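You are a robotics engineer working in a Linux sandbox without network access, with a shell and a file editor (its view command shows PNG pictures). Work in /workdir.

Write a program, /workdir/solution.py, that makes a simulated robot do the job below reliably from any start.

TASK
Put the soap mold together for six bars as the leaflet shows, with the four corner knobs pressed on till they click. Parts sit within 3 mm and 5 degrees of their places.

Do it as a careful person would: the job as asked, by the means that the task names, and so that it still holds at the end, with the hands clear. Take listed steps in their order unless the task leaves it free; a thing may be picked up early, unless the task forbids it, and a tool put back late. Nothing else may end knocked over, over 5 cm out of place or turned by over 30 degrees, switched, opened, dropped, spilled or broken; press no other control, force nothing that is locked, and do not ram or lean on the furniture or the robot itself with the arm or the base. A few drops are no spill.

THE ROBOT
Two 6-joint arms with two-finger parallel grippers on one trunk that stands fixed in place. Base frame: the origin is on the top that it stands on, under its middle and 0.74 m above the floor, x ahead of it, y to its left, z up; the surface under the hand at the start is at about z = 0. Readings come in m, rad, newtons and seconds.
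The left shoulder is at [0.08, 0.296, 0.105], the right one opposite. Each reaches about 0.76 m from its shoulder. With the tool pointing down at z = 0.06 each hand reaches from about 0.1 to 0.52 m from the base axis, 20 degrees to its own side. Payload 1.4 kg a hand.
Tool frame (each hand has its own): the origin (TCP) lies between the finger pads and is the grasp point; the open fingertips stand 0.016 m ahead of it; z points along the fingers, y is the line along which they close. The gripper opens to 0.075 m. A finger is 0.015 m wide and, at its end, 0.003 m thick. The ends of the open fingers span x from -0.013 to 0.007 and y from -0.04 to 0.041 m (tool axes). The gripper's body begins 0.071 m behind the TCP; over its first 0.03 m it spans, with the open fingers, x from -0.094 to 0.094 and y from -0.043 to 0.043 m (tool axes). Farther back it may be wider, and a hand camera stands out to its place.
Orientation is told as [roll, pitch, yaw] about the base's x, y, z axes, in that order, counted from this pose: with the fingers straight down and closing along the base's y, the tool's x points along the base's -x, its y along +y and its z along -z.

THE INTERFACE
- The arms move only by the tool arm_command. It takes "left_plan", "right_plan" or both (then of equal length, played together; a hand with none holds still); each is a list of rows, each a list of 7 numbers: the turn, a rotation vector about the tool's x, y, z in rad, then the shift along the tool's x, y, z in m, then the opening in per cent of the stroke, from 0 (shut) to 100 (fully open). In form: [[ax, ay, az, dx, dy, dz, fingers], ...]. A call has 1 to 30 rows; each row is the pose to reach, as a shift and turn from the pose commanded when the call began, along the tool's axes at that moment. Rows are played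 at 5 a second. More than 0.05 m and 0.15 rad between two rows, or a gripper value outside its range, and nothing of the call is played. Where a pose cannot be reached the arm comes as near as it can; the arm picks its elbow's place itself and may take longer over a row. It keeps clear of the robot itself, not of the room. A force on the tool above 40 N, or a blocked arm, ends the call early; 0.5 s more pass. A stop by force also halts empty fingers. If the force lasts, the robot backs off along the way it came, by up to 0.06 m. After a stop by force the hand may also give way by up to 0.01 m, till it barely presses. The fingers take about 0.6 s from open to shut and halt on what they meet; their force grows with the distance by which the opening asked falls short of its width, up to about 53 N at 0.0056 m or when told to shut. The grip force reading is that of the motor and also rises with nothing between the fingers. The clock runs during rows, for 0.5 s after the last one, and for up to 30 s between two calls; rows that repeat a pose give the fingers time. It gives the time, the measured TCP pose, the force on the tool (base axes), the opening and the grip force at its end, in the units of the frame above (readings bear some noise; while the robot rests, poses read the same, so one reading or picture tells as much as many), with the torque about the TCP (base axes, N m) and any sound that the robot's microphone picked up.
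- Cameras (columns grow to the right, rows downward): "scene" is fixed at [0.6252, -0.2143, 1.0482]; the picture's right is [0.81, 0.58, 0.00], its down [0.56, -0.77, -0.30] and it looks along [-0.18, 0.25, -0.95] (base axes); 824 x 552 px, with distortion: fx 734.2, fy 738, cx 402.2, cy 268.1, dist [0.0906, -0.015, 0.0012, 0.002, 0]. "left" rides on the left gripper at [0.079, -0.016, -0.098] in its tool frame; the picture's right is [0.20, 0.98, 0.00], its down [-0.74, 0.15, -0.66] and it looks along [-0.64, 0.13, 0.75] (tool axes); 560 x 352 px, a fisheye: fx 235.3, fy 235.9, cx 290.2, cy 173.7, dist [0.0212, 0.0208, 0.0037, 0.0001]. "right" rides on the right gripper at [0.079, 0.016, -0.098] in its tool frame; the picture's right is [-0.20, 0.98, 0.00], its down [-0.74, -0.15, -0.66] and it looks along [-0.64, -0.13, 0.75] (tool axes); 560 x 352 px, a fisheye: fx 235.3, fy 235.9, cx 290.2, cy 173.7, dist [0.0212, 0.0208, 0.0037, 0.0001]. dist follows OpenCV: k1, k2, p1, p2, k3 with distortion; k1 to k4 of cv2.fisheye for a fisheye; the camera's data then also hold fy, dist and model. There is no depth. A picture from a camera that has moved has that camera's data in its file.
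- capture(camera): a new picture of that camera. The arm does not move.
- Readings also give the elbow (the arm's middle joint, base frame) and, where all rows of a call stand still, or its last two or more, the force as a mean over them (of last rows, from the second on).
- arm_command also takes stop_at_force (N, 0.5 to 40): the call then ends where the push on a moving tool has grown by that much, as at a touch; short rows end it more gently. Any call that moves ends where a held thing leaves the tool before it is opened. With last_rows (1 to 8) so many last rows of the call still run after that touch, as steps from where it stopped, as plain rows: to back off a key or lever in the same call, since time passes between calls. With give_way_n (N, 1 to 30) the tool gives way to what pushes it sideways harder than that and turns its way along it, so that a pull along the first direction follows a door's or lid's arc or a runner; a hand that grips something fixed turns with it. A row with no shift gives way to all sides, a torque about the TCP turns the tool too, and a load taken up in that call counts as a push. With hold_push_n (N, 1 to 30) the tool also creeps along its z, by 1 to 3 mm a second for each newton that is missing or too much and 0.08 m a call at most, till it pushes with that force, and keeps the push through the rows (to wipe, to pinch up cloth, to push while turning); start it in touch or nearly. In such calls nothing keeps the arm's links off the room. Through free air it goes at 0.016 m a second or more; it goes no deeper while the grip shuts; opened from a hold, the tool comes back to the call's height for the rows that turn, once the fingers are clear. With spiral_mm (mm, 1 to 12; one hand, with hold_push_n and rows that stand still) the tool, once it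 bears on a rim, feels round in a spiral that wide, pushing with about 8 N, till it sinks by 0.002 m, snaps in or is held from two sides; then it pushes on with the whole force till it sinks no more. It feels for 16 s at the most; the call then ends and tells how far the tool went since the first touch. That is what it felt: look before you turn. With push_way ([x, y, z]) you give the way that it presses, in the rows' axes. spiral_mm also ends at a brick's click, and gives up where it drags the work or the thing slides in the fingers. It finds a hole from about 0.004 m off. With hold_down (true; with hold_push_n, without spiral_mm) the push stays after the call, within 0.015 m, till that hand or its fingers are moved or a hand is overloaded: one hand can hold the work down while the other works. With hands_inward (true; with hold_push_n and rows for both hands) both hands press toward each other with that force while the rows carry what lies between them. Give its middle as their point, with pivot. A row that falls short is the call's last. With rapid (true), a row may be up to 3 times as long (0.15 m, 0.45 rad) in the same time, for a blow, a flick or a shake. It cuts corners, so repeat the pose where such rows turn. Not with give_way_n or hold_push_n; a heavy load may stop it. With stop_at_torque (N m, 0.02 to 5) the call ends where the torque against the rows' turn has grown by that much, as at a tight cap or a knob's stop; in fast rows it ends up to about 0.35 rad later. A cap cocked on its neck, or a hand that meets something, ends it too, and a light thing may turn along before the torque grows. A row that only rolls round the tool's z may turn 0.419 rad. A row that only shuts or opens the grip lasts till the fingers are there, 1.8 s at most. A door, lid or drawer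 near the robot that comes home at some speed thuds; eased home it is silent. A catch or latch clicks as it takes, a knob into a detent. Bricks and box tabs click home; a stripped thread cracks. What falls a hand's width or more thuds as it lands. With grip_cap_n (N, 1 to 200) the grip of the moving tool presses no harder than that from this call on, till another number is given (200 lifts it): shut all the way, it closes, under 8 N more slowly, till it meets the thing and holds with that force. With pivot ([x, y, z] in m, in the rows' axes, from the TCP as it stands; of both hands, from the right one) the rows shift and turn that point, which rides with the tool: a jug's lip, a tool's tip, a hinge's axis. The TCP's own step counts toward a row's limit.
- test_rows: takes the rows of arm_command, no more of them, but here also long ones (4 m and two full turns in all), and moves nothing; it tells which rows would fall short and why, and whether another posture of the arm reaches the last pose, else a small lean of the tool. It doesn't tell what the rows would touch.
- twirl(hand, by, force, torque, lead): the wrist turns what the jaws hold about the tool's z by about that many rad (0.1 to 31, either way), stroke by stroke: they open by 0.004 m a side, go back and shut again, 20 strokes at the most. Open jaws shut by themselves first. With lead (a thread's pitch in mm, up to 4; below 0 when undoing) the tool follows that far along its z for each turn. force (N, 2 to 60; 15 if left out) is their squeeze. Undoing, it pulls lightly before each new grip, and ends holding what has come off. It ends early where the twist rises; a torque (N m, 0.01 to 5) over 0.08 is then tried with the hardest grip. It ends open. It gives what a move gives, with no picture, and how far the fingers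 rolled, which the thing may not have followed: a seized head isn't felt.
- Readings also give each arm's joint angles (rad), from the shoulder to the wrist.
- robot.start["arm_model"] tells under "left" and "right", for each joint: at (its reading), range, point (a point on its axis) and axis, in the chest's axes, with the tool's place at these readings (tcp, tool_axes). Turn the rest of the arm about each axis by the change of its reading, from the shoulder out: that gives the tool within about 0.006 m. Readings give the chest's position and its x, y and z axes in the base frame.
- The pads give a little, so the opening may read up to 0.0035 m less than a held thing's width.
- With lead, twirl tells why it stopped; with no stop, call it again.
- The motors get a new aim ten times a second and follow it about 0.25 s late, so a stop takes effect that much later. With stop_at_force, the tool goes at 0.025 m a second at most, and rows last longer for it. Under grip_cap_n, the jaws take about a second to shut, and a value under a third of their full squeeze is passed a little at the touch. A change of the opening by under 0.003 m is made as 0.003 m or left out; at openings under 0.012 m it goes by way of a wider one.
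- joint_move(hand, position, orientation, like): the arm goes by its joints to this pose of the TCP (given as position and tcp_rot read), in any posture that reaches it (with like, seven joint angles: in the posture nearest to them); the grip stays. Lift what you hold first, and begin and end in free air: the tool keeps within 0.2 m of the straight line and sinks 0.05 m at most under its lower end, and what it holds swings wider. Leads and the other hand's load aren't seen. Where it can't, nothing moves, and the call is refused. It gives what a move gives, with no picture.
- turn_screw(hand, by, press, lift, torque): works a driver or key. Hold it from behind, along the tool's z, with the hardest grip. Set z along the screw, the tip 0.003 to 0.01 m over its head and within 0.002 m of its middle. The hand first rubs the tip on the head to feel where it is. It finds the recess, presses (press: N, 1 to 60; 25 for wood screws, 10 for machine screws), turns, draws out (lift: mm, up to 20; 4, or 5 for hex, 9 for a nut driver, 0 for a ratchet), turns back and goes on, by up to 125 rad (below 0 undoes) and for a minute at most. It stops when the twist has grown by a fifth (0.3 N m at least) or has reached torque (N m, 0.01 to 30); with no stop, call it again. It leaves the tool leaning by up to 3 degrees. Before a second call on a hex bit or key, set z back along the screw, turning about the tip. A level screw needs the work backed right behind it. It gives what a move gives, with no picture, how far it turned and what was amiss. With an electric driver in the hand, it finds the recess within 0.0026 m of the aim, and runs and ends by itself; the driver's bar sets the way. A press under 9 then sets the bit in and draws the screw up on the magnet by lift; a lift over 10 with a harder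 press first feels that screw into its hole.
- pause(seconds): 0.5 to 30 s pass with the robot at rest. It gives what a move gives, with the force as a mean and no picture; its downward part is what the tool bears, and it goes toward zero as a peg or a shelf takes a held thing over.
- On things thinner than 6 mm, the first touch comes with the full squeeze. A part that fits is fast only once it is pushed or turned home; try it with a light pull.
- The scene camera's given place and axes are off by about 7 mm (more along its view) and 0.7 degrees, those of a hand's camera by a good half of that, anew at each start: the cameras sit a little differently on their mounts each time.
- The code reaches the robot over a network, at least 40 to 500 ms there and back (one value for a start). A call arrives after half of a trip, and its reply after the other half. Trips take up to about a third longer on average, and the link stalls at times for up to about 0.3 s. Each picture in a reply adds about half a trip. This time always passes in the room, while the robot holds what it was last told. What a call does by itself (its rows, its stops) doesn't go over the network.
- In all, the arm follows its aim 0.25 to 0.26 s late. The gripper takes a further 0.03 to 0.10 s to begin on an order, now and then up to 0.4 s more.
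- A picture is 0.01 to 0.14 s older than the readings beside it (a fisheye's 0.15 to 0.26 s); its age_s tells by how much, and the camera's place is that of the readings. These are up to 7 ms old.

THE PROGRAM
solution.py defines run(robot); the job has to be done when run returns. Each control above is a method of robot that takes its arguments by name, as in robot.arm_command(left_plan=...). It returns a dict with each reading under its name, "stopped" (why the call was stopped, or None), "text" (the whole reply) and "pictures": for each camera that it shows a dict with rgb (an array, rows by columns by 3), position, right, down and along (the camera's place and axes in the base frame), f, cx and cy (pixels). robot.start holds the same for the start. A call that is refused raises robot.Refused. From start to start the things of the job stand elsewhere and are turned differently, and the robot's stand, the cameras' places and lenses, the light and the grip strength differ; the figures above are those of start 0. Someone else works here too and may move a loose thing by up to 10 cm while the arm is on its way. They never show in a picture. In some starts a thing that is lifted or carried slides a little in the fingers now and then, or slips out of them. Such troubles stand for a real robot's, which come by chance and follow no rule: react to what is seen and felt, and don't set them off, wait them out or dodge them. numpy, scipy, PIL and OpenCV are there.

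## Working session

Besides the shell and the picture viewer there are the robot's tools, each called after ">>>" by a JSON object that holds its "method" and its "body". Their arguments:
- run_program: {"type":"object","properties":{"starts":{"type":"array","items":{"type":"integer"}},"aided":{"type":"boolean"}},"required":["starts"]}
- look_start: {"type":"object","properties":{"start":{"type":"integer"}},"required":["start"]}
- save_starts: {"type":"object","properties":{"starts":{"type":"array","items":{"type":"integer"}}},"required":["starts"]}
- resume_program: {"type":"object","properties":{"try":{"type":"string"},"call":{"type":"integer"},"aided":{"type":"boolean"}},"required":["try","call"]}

Start 0 reads:
clock: 0.0
left_position: [0.3867, 0.221, 0.1354]
left_tcp_rot: [0.001, 0.028, 0.0]
left_force: [0.2, 0.4, 1.1]
left_moment: [-0.01, 0.04, 0.0]
left_finger_gap: 0.075
left_grip_force: 0.0
left_joint angles: [0.208, 0.452, 0.0, 1.232, 1.485, 1.566, 0.208]
left_elbow: [0.192, 0.272, 0.343]
right_position: [0.3985, -0.2965, 0.1194]
right_tcp_rot: [0.005, 0.03, 0.0]
right_force: [-0.1, 0.8, 1.1]
right_moment: [0.01, -0.03, -0.05]
right_finger_gap: 0.075
right_grip_force: 0.1
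right_joint angles: [0.007, 0.464, 0.0, 1.279, 1.428, 1.566, 0.007]
right_elbow: [0.198, -0.2988, 0.341]
chest position: [0.0001, -0.0, 0.1052]
chest axes: [[1.0, 0.0, 0.0], [0.0, 1.0, 0.0], [0.0, 0.0, 1.0]]
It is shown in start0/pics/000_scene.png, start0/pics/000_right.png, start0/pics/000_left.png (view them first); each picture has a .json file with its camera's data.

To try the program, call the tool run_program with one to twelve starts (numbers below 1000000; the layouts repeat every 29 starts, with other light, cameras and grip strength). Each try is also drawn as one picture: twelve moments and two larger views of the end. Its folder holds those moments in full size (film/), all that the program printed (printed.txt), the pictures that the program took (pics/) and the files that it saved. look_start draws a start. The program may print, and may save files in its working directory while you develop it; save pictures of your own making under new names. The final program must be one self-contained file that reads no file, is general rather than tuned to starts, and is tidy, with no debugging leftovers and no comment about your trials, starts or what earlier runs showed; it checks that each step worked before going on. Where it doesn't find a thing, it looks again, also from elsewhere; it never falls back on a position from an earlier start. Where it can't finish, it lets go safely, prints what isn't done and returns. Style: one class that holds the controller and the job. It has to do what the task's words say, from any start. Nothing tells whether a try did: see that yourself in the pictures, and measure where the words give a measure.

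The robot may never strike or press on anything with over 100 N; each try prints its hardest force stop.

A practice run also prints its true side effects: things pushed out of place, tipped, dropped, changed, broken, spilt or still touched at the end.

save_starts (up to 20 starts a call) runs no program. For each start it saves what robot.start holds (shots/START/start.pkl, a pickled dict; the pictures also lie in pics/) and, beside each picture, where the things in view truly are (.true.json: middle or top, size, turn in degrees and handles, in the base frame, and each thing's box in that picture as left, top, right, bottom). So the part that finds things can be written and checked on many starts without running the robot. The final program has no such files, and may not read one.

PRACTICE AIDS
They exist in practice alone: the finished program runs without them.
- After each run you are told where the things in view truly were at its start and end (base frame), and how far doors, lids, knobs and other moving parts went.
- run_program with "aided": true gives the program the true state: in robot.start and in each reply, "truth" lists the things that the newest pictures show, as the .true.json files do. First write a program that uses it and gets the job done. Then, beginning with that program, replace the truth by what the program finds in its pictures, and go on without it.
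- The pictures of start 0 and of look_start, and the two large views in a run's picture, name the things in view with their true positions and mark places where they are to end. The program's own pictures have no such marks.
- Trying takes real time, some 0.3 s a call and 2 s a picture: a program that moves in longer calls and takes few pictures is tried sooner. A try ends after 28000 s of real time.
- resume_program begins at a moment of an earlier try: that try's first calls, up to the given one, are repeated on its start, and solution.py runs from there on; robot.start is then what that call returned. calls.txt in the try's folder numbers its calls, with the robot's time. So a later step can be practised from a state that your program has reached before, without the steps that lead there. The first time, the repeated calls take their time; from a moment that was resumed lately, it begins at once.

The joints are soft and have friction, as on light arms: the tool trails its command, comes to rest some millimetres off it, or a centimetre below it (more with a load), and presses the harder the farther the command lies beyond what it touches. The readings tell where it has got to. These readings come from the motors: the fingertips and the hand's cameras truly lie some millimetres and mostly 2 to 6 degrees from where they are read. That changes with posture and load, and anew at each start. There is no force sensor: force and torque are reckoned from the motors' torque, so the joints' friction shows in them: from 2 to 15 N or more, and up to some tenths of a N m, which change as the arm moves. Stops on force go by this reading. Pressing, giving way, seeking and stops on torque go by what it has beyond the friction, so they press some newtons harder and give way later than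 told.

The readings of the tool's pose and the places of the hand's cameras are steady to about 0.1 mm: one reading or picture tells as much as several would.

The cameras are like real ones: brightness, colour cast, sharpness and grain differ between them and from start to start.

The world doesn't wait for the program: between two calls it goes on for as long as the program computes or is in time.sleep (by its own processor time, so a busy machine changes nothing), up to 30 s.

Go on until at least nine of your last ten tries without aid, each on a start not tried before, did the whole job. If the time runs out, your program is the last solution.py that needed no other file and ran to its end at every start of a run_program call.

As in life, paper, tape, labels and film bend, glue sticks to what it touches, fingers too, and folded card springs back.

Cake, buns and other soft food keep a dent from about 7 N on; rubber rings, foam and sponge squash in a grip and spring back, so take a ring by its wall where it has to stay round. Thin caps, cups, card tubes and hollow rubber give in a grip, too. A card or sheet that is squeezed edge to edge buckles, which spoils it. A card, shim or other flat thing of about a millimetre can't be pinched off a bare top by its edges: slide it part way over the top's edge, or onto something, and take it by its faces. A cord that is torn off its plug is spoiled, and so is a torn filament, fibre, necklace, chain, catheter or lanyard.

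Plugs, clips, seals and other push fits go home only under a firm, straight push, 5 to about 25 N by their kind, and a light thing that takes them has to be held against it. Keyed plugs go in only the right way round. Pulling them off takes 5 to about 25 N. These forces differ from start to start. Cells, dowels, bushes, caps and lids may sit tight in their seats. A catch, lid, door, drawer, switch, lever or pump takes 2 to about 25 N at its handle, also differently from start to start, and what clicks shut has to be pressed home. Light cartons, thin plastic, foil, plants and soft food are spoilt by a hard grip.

```bash
cd /workdir; ls -laR . | head -50; for f in start0/pics/*.json; do echo $f; cat $f; echo; done; nproc; free -g; python3 -c "import cv2, scipy, numpy; print(cv2.__version__, scipy.__version__, numpy.__version__)"
```

```text
.:
total 16
drwxr-xr-x  4 agent agent 4096 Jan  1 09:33 .
drwxr-xr-x 22 root  root  4096 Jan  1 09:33 ..
drwxr-xr-x  2 agent agent 4096 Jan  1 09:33 pics
drwxr-xr-x  3 agent agent 4096 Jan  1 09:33 start0

./pics:
total 8
drwxr-xr-x 2 agent agent 4096 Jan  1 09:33 .
drwxr-xr-x 4 agent agent 4096 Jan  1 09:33 ..

./start0:
total 12
drwxr-xr-x 3 agent agent 4096 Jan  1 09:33 .
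drwxr-xr-x 4 agent agent 4096 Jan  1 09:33 ..
drwxr-xr-x 2 agent agent 4096 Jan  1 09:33 pics

./start0/pics:
total 1248
drwxr-xr-x 2 agent agent   4096 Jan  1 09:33 .
drwxr-xr-x 3 agent agent   4096 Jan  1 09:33 ..
-rw-r--r-- 1 agent agent    272 Jan  1  1970 000_left.json
-rw-r--r-- 1 agent agent 295928 Jan  1  1970 000_left.png
-rw-r--r-- 1 agent agent    275 Jan  1  1970 000_right.json
-rw-r--r-- 1 agent agent 285863 Jan  1  1970 000_right.png
-rw-r--r-- 1 agent agent    274 Jan  1  1970 000_scene.json
-rw-r--r-- 1 agent agent 668403 Jan  1  1970 000_scene.png
start0/pics/000_left.json
{"position": [0.3105, 0.2045, 0.2359], "right": [-0.2028, 0.9792, 0.0085], "down": [0.7561, 0.1511, 0.6367], "along": [0.6222, 0.1356, -0.771], "f": 235.3, "cx": 290.2, "cy": 173.7, "fy": 235.9, "dist": [0.0212, 0.0208, 0.0037, 0.0001], "model": "fisheye", "age_s": 0.192}
start0/pics/000_right.json
{"position": [0.3229, -0.2806, 0.2196], "right": [0.2034, 0.9791, 0.0019], "down": [0.7573, -0.1585, 0.6335], "along": [0.6206, -0.1274, -0.7738], "f": 235.3, "cx": 290.2, "cy": 173.7, "fy": 235.9, "dist": [0.0212, 0.0208, 0.0037, 0.0001], "model": "fisheye", "age_s": 0.218}
start0/pics/000_scene.json
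{"position": [0.6252, -0.2143, 1.0482], "right": [0.8116, 0.5843, 0.0], "down": [0.5569, -0.7735, -0.3027], "along": [-0.1768, 0.2456, -0.9531], "f": 734.2, "cx": 402.2, "cy": 268.1, "fy": 738.0, "dist": [0.0906, -0.015, 0.0012, 0.002, 0], "model": "radial", "age_s": 0.021}
2
               total        used        free      shared  buff/cache   available
Mem:               3           0           3           0           0           3
Swap:              0           0           0
4.12.0 1.16.1 2.3.5
```

View /workdir/start0/pics/000_scene.png

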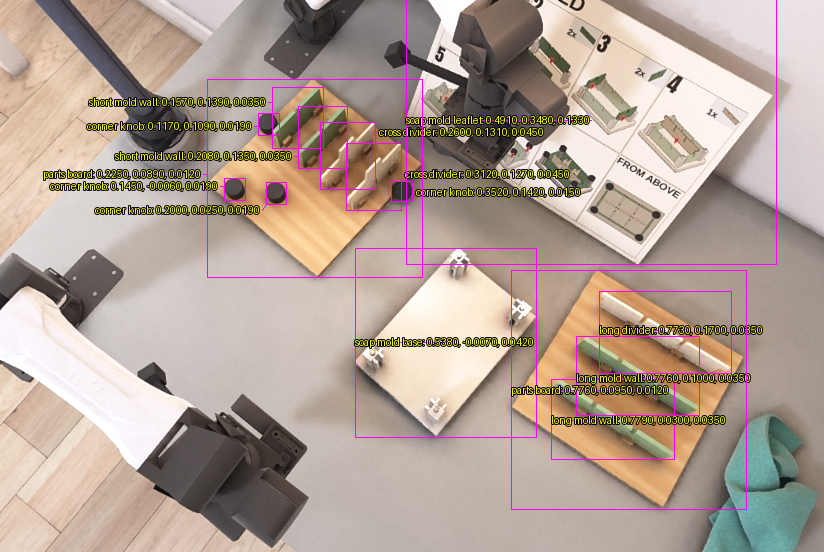

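View /workdir/start0/pics/000_right.png

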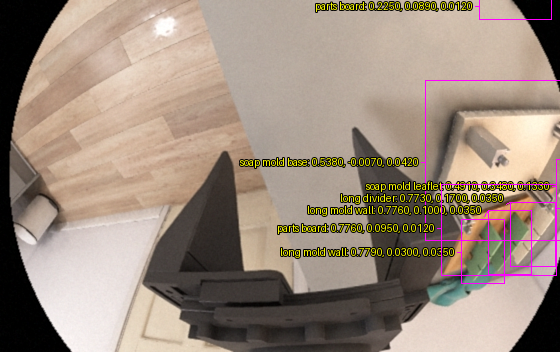

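View /workdir/start0/pics/000_left.png

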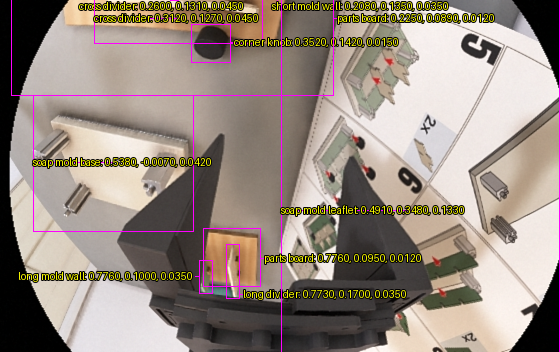

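>>> {"method": "save_starts", "body": {"starts": [0,1,2,3,4,5,6,7,8,9,10,11,12,13,14,15,16,17,18,19]}}

```text
shots/0: start.pkl, pics/000_scene.true.json, pics/000_right.true.json, pics/000_left.true.json
shots/1: start.pkl, pics/000_scene.true.json, pics/000_right.true.json, pics/000_left.true.json
shots/2: start.pkl, pics/000_scene.true.json, pics/000_right.true.json, pics/000_left.true.json
shots/3: start.pkl, pics/000_scene.true.json, pics/000_right.true.json, pics/000_left.true.json
shots/4: start.pkl, pics/000_scene.true.json, pics/000_right.true.json, pics/000_left.true.json
shots/5: start.pkl, pics/000_scene.true.json, pics/000_right.true.json, pics/000_left.true.json
shots/6: start.pkl, pics/000_scene.true.json, pics/000_right.true.json, pics/000_left.true.json
shots/7: start.pkl, pics/000_scene.true.json, pics/000_right.true.json, pics/000_left.true.json
shots/8: start.pkl, pics/000_scene.true.json, pics/000_right.true.json, pics/000_left.true.json
shots/9: start.pkl, pics/000_scene.true.json, pics/000_right.true.json, pics/000_left.true.json
shots/10: start.pkl, pics/000_scene.true.json, pics/000_right.true.json, pics/000_left.true.json
shots/11: start.pkl, pics/000_scene.true.json, pics/000_right.true.json, pics/000_left.true.json
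shots/12: start.pkl, pics/000_scene.true.json, pics/000_right.true.json, pics/000_left.true.json
shots/13: start.pkl, pics/000_scene.true.json, pics/000_right.true.json, pics/000_left.true.json
shots/14: start.pkl, pics/000_scene.true.json, pics/000_right.true.json, pics/000_left.true.json
shots/15: start.pkl, pics/000_scene.true.json, pics/000_right.true.json, pics/000_left.true.json
shots/16: start.pkl, pics/000_scene.true.json, pics/000_right.true.json, pics/000_left.true.json
shots/17: start.pkl, pics/000_scene.true.json, pics/000_right.true.json, pics/000_left.true.json
shots/18: start.pkl, pics/000_scene.true.json, pics/000_right.true.json, pics/000_left.true.json
shots/19: start.pkl, pics/000_scene.true.json, pics/000_right.true.json, pics/000_left.true.json
```

```bash
cd /workdir; ls -R shots/0; cat shots/0/pics/000_scene.true.json; echo; python3 -c "
import pickle
s=pickle.load(open('shots/0/start.pkl','rb'))
for k,v in s.items():
    if k=='pictures':
        for c,p in v.items(): print(c,{kk:(vv if kk!='rgb' else vv.shape) for kk,vv in p.items()})
    else: print(k,repr(v))
"
```

```text
shots/0:
pics
start.pkl

shots/0/pics:
000_left.json
000_left.png
000_left.true.json
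000_right.json
000_right.png
000_right.true.json
000_scene.json
000_scene.png
000_scene.true.json
{"time_s": 0.0, "things": [{"name": "soap mold base", "centre": [0.538, -0.007, 0.042], "size": [0.22, 0.152, 0.083], "yaw": -95.0, "tilt": 0, "foot_top_z": [0.0, 0.083], "box": [355, 248, 536, 437]}, {"name": "long mold wall", "centre": [0.779, 0.03, 0.035], "size": [0.166, 0.006, 0.05], "yaw": 2.0, "tilt": 0, "foot_top_z": [0.01, 0.06], "box": [551, 379, 674, 459]}, {"name": "short mold wall", "centre": [0.157, 0.139, 0.035], "size": [0.098, 0.006, 0.05], "yaw": 86.0, "tilt": 0, "foot_top_z": [0.01, 0.06], "box": [272, 87, 323, 148]}, {"name": "cross divider", "centre": [0.26, 0.131, 0.045], "size": [0.118, 0.004, 0.07], "yaw": 86.0, "tilt": 0, "foot_top_z": [0.01, 0.08], "box": [320, 122, 375, 189]}, {"name": "long mold wall", "centre": [0.776, 0.1, 0.035], "size": [0.166, 0.006, 0.05], "yaw": 2.0, "tilt": 0, "foot_top_z": [0.01, 0.06], "box": [576, 336, 699, 415]}, {"name": "short mold wall", "centre": [0.208, 0.135, 0.035], "size": [0.098, 0.006, 0.05], "yaw": 86.0, "tilt": 0, "foot_top_z": [0.01, 0.06], "box": [298, 106, 347, 168]}, {"name": "cross divider", "centre": [0.312, 0.127, 0.045], "size": [0.118, 0.004, 0.07], "yaw": 86.0, "tilt": 0, "foot_top_z": [0.01, 0.08], "box": [346, 143, 401, 210]}, {"name": "long divider", "centre": [0.773, 0.17, 0.035], "size": [0.186, 0.004, 0.05], "yaw": 2.0, "tilt": 0, "foot_top_z": [0.01, 0.06], "box": [599, 291, 731, 373]}, {"name": "corner knob", "centre": [0.145, -0.006, 0.019], "size": [0.029, 0.029, 0.017], "yaw": 118.0, "tilt": 0, "foot_top_z": [0.01, 0.027], "box": [224, 178, 245, 200]}, {"name": "corner knob", "centre": [0.2, 0.025, 0.019], "size": [0.029, 0.029, 0.017], "yaw": -4.0, "tilt": 0, "foot_top_z": [0.01, 0.027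], "box": [266, 182, 286, 204]}, {"name": "corner knob", "centre": [0.117, 0.109, 0.019], "size": [0.029, 0.029, 0.017], "yaw": 144.0, "tilt": 0, "foot_top_z": [0.01, 0.027], "box": [258, 113, 279, 135]}, {"name": "corner knob", "centre": [0.352, 0.142, 0.015], "size": [0.029, 0.029, 0.017], "yaw": 154.0, "tilt": 36, "foot_top_z": [-0.003, 0.033], "box": [391, 181, 412, 201]}, {"name": "soap mold leaflet", "centre": [0.491, 0.348, 0.133], "size": [0.42, 0.193, 0.265], "yaw": 0.0, "tilt": 0, "foot_top_z": [0.0, 0.265], "box": [406, -23, 776, 264]}, {"name": "parts board", "centre": [0.225, 0.089, 0.012], "size": [0.23, 0.24, 0.024], "yaw": -4.0, "tilt": 0, "foot_top_z": [0.0, 0.024], "box": [207, 79, 422, 277]}, {"name": "parts board", "centre": [0.776, 0.095, 0.012], "size": [0.23, 0.24, 0.024], "yaw": 2.0, "tilt": 0, "foot_top_z": [0.0, 0.024], "box": [511, 270, 746, 509]}]}
stopped None
text 'clock: 0.0\nleft_position: [0.3867, 0.221, 0.1354]\nleft_tcp_rot: [0.001, 0.028, 0.0]\nleft_force: [0.2, 0.4, 1.1]\nleft_moment: [-0.01, 0.04, 0.0]\nleft_finger_gap: 0.075\nleft_grip_force: 0.0\nleft_joint angles: [0.208, 0.452, 0.0, 1.232, 1.485, 1.566, 0.208]\nleft_elbow: [0.192, 0.272, 0.343]\nright_position: [0.3985, -0.2965, 0.1194]\nright_tcp_rot: [0.005, 0.03, 0.0]\nright_force: [-0.1, 0.8, 1.1]\nright_moment: [0.01, -0.03, -0.05]\nright_finger_gap: 0.075\nright_grip_force: 0.1\nright_joint angles: [0.007, 0.464, 0.0, 1.279, 1.428, 1.566, 0.007]\nright_elbow: [0.198, -0.2988, 0.341]\nchest position: [0.0001, -0.0, 0.1052]\nchest axes: [[1.0, 0.0, 0.0], [0.0, 1.0, 0.0], [0.0, 0.0, 1.0]]'
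clock 0.0
left_position [0.3867, 0.221, 0.1354]
left_tcp_rot [0.001, 0.028, 0.0]
left_force [0.2, 0.4, 1.1]
left_moment [-0.01, 0.04, 0.0]
left_finger_gap 0.075
left_grip_force 0.0
left_joint angles [0.208, 0.452, 0.0, 1.232, 1.485, 1.566, 0.208]
left_elbow [0.192, 0.272, 0.343]
right_position [0.3985, -0.2965, 0.1194]
right_tcp_rot [0.005, 0.03, 0.0]
right_force [-0.1, 0.8, 1.1]
right_moment [0.01, -0.03, -0.05]
right_finger_gap 0.075
right_grip_force 0.1
right_joint angles [0.007, 0.464, 0.0, 1.279, 1.428, 1.566, 0.007]
right_elbow [0.198, -0.2988, 0.341]
chest position [0.0001, -0.0, 0.1052]
chest axes [[1.0, 0.0, 0.0], [0.0, 1.0, 0.0], [0.0, 0.0, 1.0]]
scene {'position': array([ 0.6252, -0.2143,  1.0482]), 'right': array([0.8116, 0.5843, 0.    ]), 'down': array([ 0.5569, -0.7735, -0.3027]), 'along': array([-0.1768,  0.2456, -0.9531]), 'f': 734.2, 'cx': 402.2, 'cy': 268.1, 'fy': 738.0, 'dist': array([ 0.0906, -0.015 ,  0.0012,  0.002 ,  0.    ]), 'model': 'radial', 'age_s': 0.021, 'rgb': (552, 824, 3)}
right {'position': array([ 0.3229, -0.2806,  0.2196]), 'right': array([0.2034, 0.9791, 0.0019]), 'down': array([ 0.7573, -0.1585,  0.6335]), 'along': array([ 0.6206, -0.1274, -0.7738]), 'f': 235.3, 'cx': 290.2, 'cy': 173.7, 'fy': 235.9, 'dist': array([0.0212, 0.0208, 0.0037, 0.0001]), 'model': 'fisheye', 'age_s': 0.218, 'rgb': (352, 560, 3)}
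left {'position': array([0.3105, 0.2045, 0.2359]), 'right': array([-0.2028,  0.9792,  0.0085]), 'down': array([0.7561, 0.1511, 0.6367]), 'along': array([ 0.6222,  0.1356, -0.771 ]), 'f': 235.3, 'cx': 290.2, 'cy': 173.7, 'fy': 235.9, 'dist': array([0.0212, 0.0208, 0.0037, 0.0001]), 'model': 'fisheye', 'age_s': 0.192, 'rgb': (352, 560, 3)}
arm_model {'left': {'at': [0.20804, 0.45221, 0.0, 1.2322, 1.48458, 1.56626, 0.20857], 'range': [[-2.58309, 3.01942], [-1.53589, 2.05949], [0.0, 0.0], [0.03491, 3.05433], [-1.53589, 1.53589], [0.03491, 3.10669], [-2.05949, 2.05949]], 'point': [[0.06, 0.3, -0.0409], [0.0796, 0.2958, 0.0], [0.0796, 0.2958, 0.0], [0.1924, 0.272, 0.2375], [0.4372, 0.2203, 0.2693], [0.4739, 0.2126, 0.1943], [0.4343, 0.2208, 0.1601]], 'axis': [[0.0, 0.0, -1.0], [0.2066, 0.9784, 0.0], [0.0, 0.0, 0.0], [0.2066, 0.9784, 0.0], [0.2066, 0.9784, 0.0], [0.9781, -0.2065, -0.0274], [0.0278, -0.0012, 0.9996]], 'slides': [False, False, False, False, False, False, False], 'tcp': [0.3867, 0.2209, 0.0304], 'tool_axes': [[-0.9996, -0.0006, 0.0278], [-0.0005, 1.0, 0.0012], [-0.0278, 0.0012, -0.9996]]}, 'right': {'at': [0.00698, 0.46373, 0.0, 1.27985, 1.42803, 1.56486, 0.00681], 'range': [[-2.58309, 3.01942], [-1.53589, 2.05949], [0.0, 0.0], [0.03491, 3.05433], [-1.53589, 1.53589], [0.03491, 3.10669], [-2.05949, 2.05949]], 'point': [[0.06, -0.3, -0.0409], [0.08, -0.2998, 0.0], [0.08, -0.2998, 0.0], [0.1981, -0.299, 0.2362], [0.4497, -0.2972, 0.2532], [0.487, -0.297, 0.178], [0.4464, -0.2971, 0.1439]], 'axis': [[0.0, 0.0, 1.0], [-0.007, 1.0, 0.0], [0.0, 0.0, 0.0], [-0.007, 1.0, 0.0], [-0.007, 1.0, 0.0], [-0.9995, -0.007, 0.03], [-0.03, 0.0058, -0.9995]], 'slides': [False, False, False, False, False, False, False], 'tcp': [0.3985, -0.2963, 0.0143], 'tool_axes': [[-0.9996, -0.0002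, 0.03], [0.0, 1.0, 0.0058], [-0.03, 0.0058, -0.9995]]}}
```

>>> {"method": "save_starts", "body": {"starts": [20,21,22,23,24,25,26,27,28,29,30,31]}}

```text
shots/20: start.pkl, pics/000_scene.true.json, pics/000_right.true.json, pics/000_left.true.json
shots/21: start.pkl, pics/000_scene.true.json, pics/000_right.true.json, pics/000_left.true.json
shots/22: start.pkl, pics/000_scene.true.json, pics/000_right.true.json, pics/000_left.true.json
shots/23: start.pkl, pics/000_scene.true.json, pics/000_right.true.json, pics/000_left.true.json
shots/24: start.pkl, pics/000_scene.true.json, pics/000_right.true.json, pics/000_left.true.json
shots/25: start.pkl, pics/000_scene.true.json, pics/000_right.true.json, pics/000_left.true.json
shots/26: start.pkl, pics/000_scene.true.json, pics/000_right.true.json, pics/000_left.true.json
shots/27: start.pkl, pics/000_scene.true.json, pics/000_right.true.json, pics/000_left.true.json
shots/28: start.pkl, pics/000_scene.true.json, pics/000_right.true.json, pics/000_left.true.json
shots/29: start.pkl, pics/000_scene.true.json, pics/000_right.true.json, pics/000_left.true.json
shots/30: start.pkl, pics/000_scene.true.json, pics/000_right.true.json, pics/000_left.true.json
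shots/31: start.pkl, pics/000_scene.true.json, pics/000_right.true.json, pics/000_left.true.json
```

```bash
cd /workdir; mkdir -p dev; python3 -c "
import cv2, numpy as np
for g in range(0,20,4):
    ims=[cv2.imread(f'shots/{i}/pics/000_scene.png') for i in range(g,g+4)]
    print([i.shape for i in ims])
    ims=[cv2.resize(i,(824,552)) for i in ims]
    cv2.imwrite(f'dev/m{g}.png',np.vstack([np.hstack(ims[:2]),np.hstack(ims[2:])]))
"
```

```text
[(552, 824, 3), (552, 824, 3), (552, 824, 3), (552, 824, 3)]
[(552, 824, 3), (552, 824, 3), (552, 824, 3), (552, 824, 3)]
[(552, 824, 3), (552, 824, 3), (552, 824, 3), (552, 824, 3)]
[(552, 824, 3), (552, 824, 3), (552, 824, 3), (552, 824, 3)]
[(552, 824, 3), (552, 824, 3), (552, 824, 3), (552, 824, 3)]
```

View /workdir/dev/m0.png

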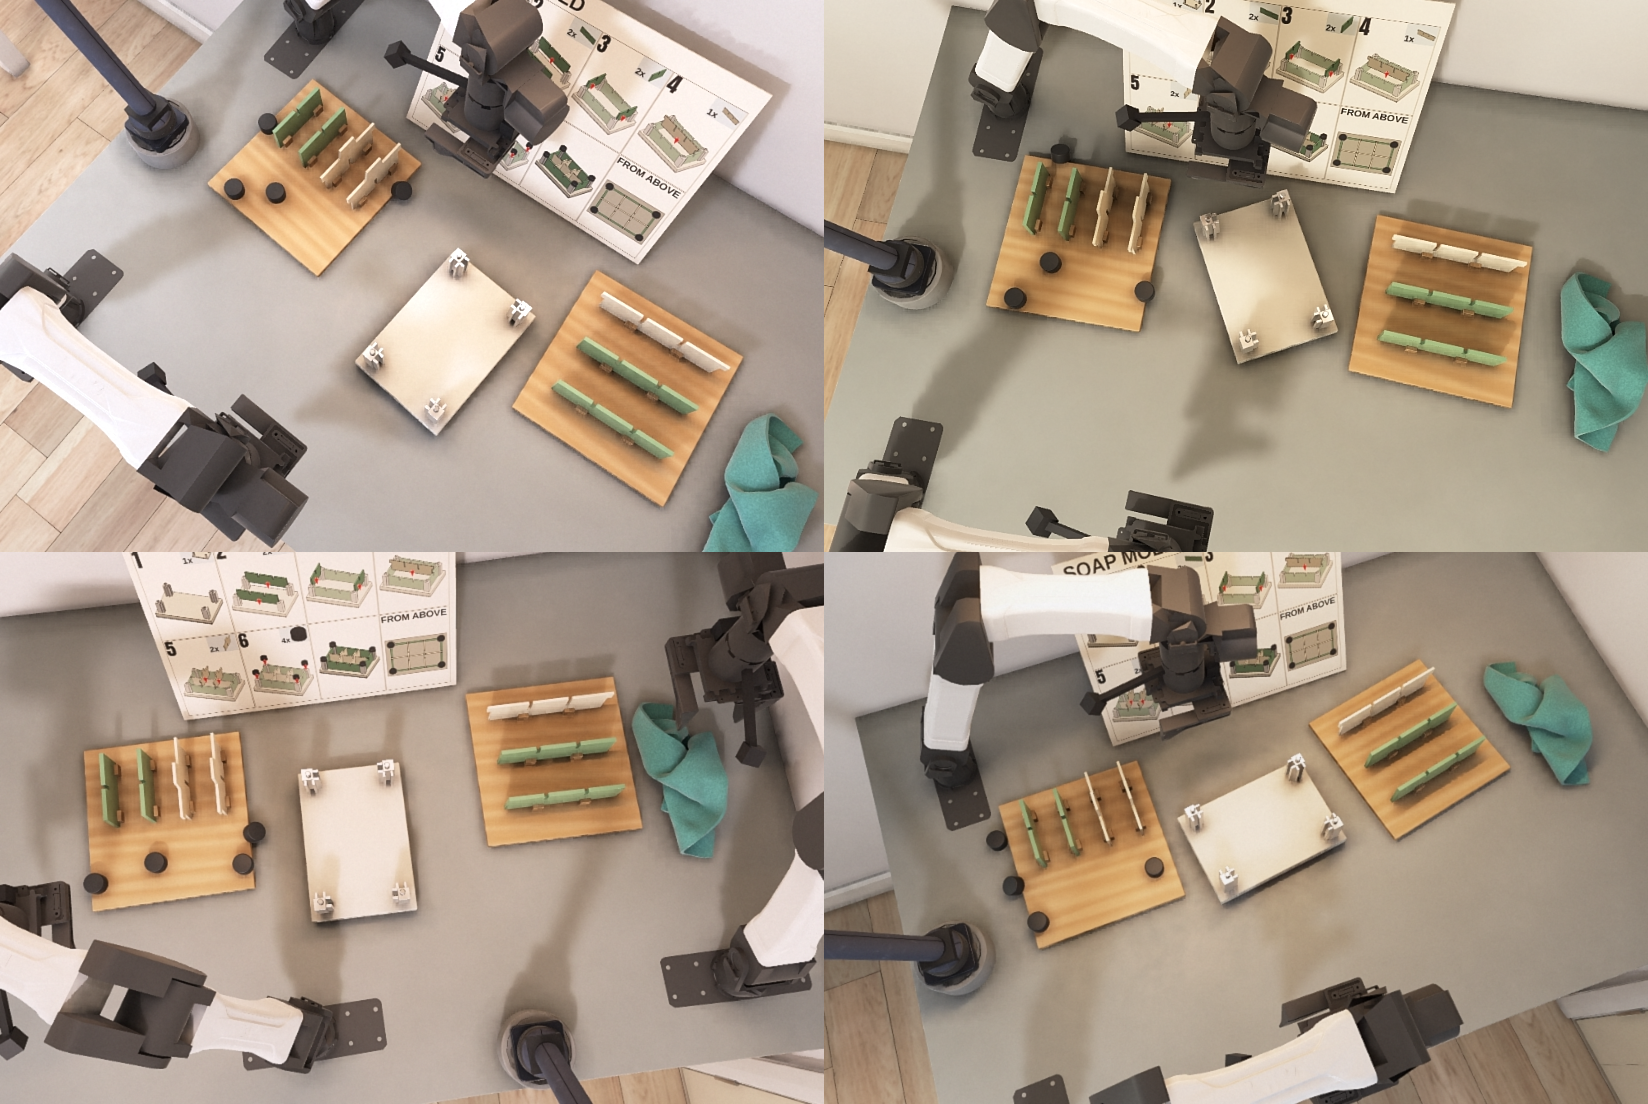

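```bash
cd /workdir; python3 -c "
import json,pickle,numpy as np
for i in range(32):
    t=json.load(open(f'shots/{i}/pics/000_scene.true.json'))['things']
    s=pickle.load(open(f'shots/{i}/start.pkl','rb'))
    print('START',i,'L',s['left_position'],s['left_tcp_rot'],'R',s['right_position'],s['right_tcp_rot'],'cam',s['scene']['position'], s['chest position'])
    d={}
    for x in t: d.setdefault(x['name'],[]).append(x)
    for n,l in d.items():
        print('   ',n,' | '.join(f\"{x['centre'][0]:.3f},{x['centre'][1]:.3f},{x['centre'][2]:.3f} y{x['yaw']:.0f}\"+(f\" t{x['tilt']}\" if x['tilt'] else '') for x in l), l[0]['size'] if i<3 else '')
" > dev/truth_table.txt; head -150 dev/truth_table.txt
```

```text
Traceback (most recent call last):
  File "<string>", line 6, in <module>
    print('START',i,'L',s['left_position'],s['left_tcp_rot'],'R',s['right_position'],s['right_tcp_rot'],'cam',s['scene']['position'], s['chest position'])
                                                                                                              ~^^^^^^^^^
KeyError: 'scene'
```

View /workdir/dev/m4.png

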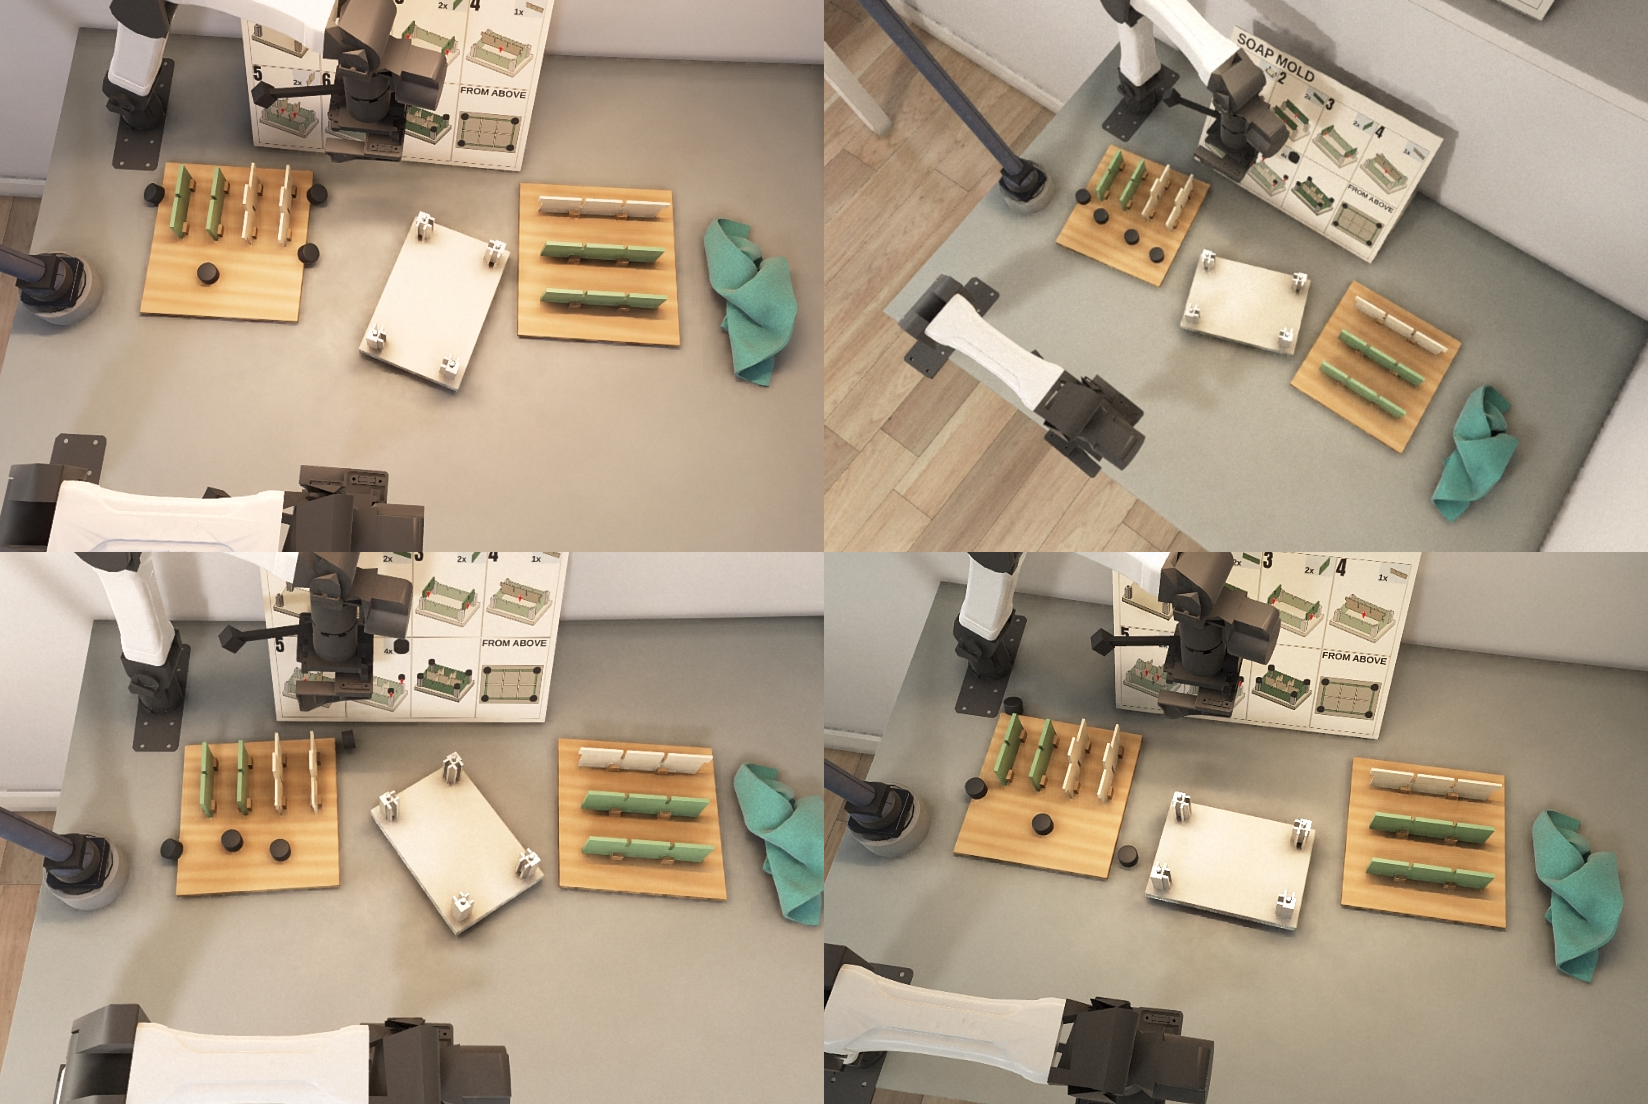

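```bash
cd /workdir; python3 -c "
import json,pickle,numpy as np
for i in range(32):
    t=json.load(open(f'shots/{i}/pics/000_scene.true.json'))['things']
    s=pickle.load(open(f'shots/{i}/start.pkl','rb'))
    print('START',i,'L',s['left_position'],'R',s['right_position'],'cam',s['pictures']['scene']['position'], s['pictures']['scene']['f'])
    d={}
    for x in t: d.setdefault(x['name'],[]).append(x)
    for n,l in d.items():
        print('   ',n,' | '.join(f\"{x['centre'][0]:.3f},{x['centre'][1]:.3f},{x['centre'][2]:.3f} y{x['yaw']:.0f}\"+(f\" t{x['tilt']}\" if x['tilt'] else '') for x in l), l[0]['size'] if i<3 else '')
" > dev/truth_table.txt; head -27 dev/truth_table.txt; grep -E "START|base|long divider|knob|leaflet" dev/truth_table.txt | tail -n +16 | cut -c1-190
```

```text
START 0 L [0.3867, 0.221, 0.1354] R [0.3985, -0.2965, 0.1194] cam [ 0.6252 -0.2143  1.0482] 734.2
    soap mold base 0.538,-0.007,0.042 y-95 [0.22, 0.152, 0.083]
    long mold wall 0.779,0.030,0.035 y2 | 0.776,0.100,0.035 y2 [0.166, 0.006, 0.05]
    short mold wall 0.157,0.139,0.035 y86 | 0.208,0.135,0.035 y86 [0.098, 0.006, 0.05]
    cross divider 0.260,0.131,0.045 y86 | 0.312,0.127,0.045 y86 [0.118, 0.004, 0.07]
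    long divider 0.773,0.170,0.035 y2 [0.186, 0.004, 0.05]
    corner knob 0.145,-0.006,0.019 y118 | 0.200,0.025,0.019 y-4 | 0.117,0.109,0.019 y144 | 0.352,0.142,0.015 y154 t36 [0.029, 0.029, 0.017]
    soap mold leaflet 0.491,0.348,0.133 y0 [0.42, 0.193, 0.265]
    parts board 0.225,0.089,0.012 y-4 | 0.776,0.095,0.012 y2 [0.23, 0.24, 0.024]
START 1 L [0.3893, 0.22, 0.1256] R [0.3974, -0.2959, 0.1195] cam [ 0.5066 -0.1873  1.0859] 741.4
    soap mold base 0.506,0.084,0.042 y-62 [0.22, 0.152, 0.083]
    long mold wall 0.765,0.020,0.035 y-3 | 0.768,0.090,0.035 y-3 [0.166, 0.006, 0.05]
    short mold wall 0.153,0.138,0.035 y90 | 0.205,0.138,0.035 y90 [0.098, 0.006, 0.05]
    cross divider 0.257,0.138,0.045 y90 | 0.309,0.138,0.045 y90 [0.118, 0.004, 0.07]
    long divider 0.772,0.160,0.035 y-3 [0.186, 0.004, 0.05]
    corner knob 0.165,0.222,0.015 y2 t29 | 0.153,-0.011,0.019 y-68 | 0.337,0.031,0.019 y-60 | 0.191,0.050,0.019 y-138 [0.029, 0.029, 0.017]
    soap mold leaflet 0.470,0.344,0.133 y0 [0.42, 0.193, 0.265]
    parts board 0.225,0.093,0.012 y0 | 0.768,0.085,0.012 y-3 [0.23, 0.24, 0.024]
START 2 L [0.1873, 0.6294, 0.1101] R [0.3989, -0.2966, 0.1192] cam [0.1024 0.1829 1.0887] 741.4
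    soap mold base 0.320,0.205,0.042 y-1 [0.22, 0.152, 0.083]
    long mold wall 0.338,-0.102,0.035 y-91 | 0.408,-0.103,0.035 y-91 [0.166, 0.006, 0.05]
    short mold wall 0.438,0.547,0.035 y0 | 0.438,0.495,0.035 y0 [0.098, 0.006, 0.05]
    cross divider 0.438,0.443,0.045 y0 | 0.438,0.391,0.045 y0 [0.118, 0.004, 0.07]
    long divider 0.478,-0.105,0.035 y-91 [0.186, 0.004, 0.05]
    corner knob 0.310,0.580,0.019 y-180 | 0.328,0.495,0.019 y-90 | 0.308,0.372,0.019 y5 | 0.353,0.352,0.015 y112 t35 [0.029, 0.029, 0.017]Traceback (most recent call last):
  File "<string>", line 10, in <module>
    print('   ',n,' | '.join(f"{x['centre'][0]:.3f},{x['centre'][1]:.3f},{x['centre'][2]:.3f} y{x['yaw']:.0f}"+(f" t{x['tilt']}" if x['tilt'] else '') for x in l), l[0]['size'] if i<3 else '')
                  ~~~~~~~~~~^^^^^^^^^^^^^^^^^^^^^^^^^^^^^^^^^^^^^^^^^^^^^^^^^^^^^^^^^^^^^^^^^^^^^^^^^^^^^^^^^^^^^^^^^^^^^^^^^^^^^^^^^^^^^^^^^^^^^^^^^^^^^^^^^^^^^^
  File "<string>", line 10, in <genexpr>
    print('   ',n,' | '.join(f"{x['centre'][0]:.3f},{x['centre'][1]:.3f},{x['centre'][2]:.3f} y{x['yaw']:.0f}"+(f" t{x['tilt']}" if x['tilt'] else '') for x in l), l[0]['size'] if i<3 else '')
                                                                                                ~^^^^^^^
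KeyError: 'yaw'
```

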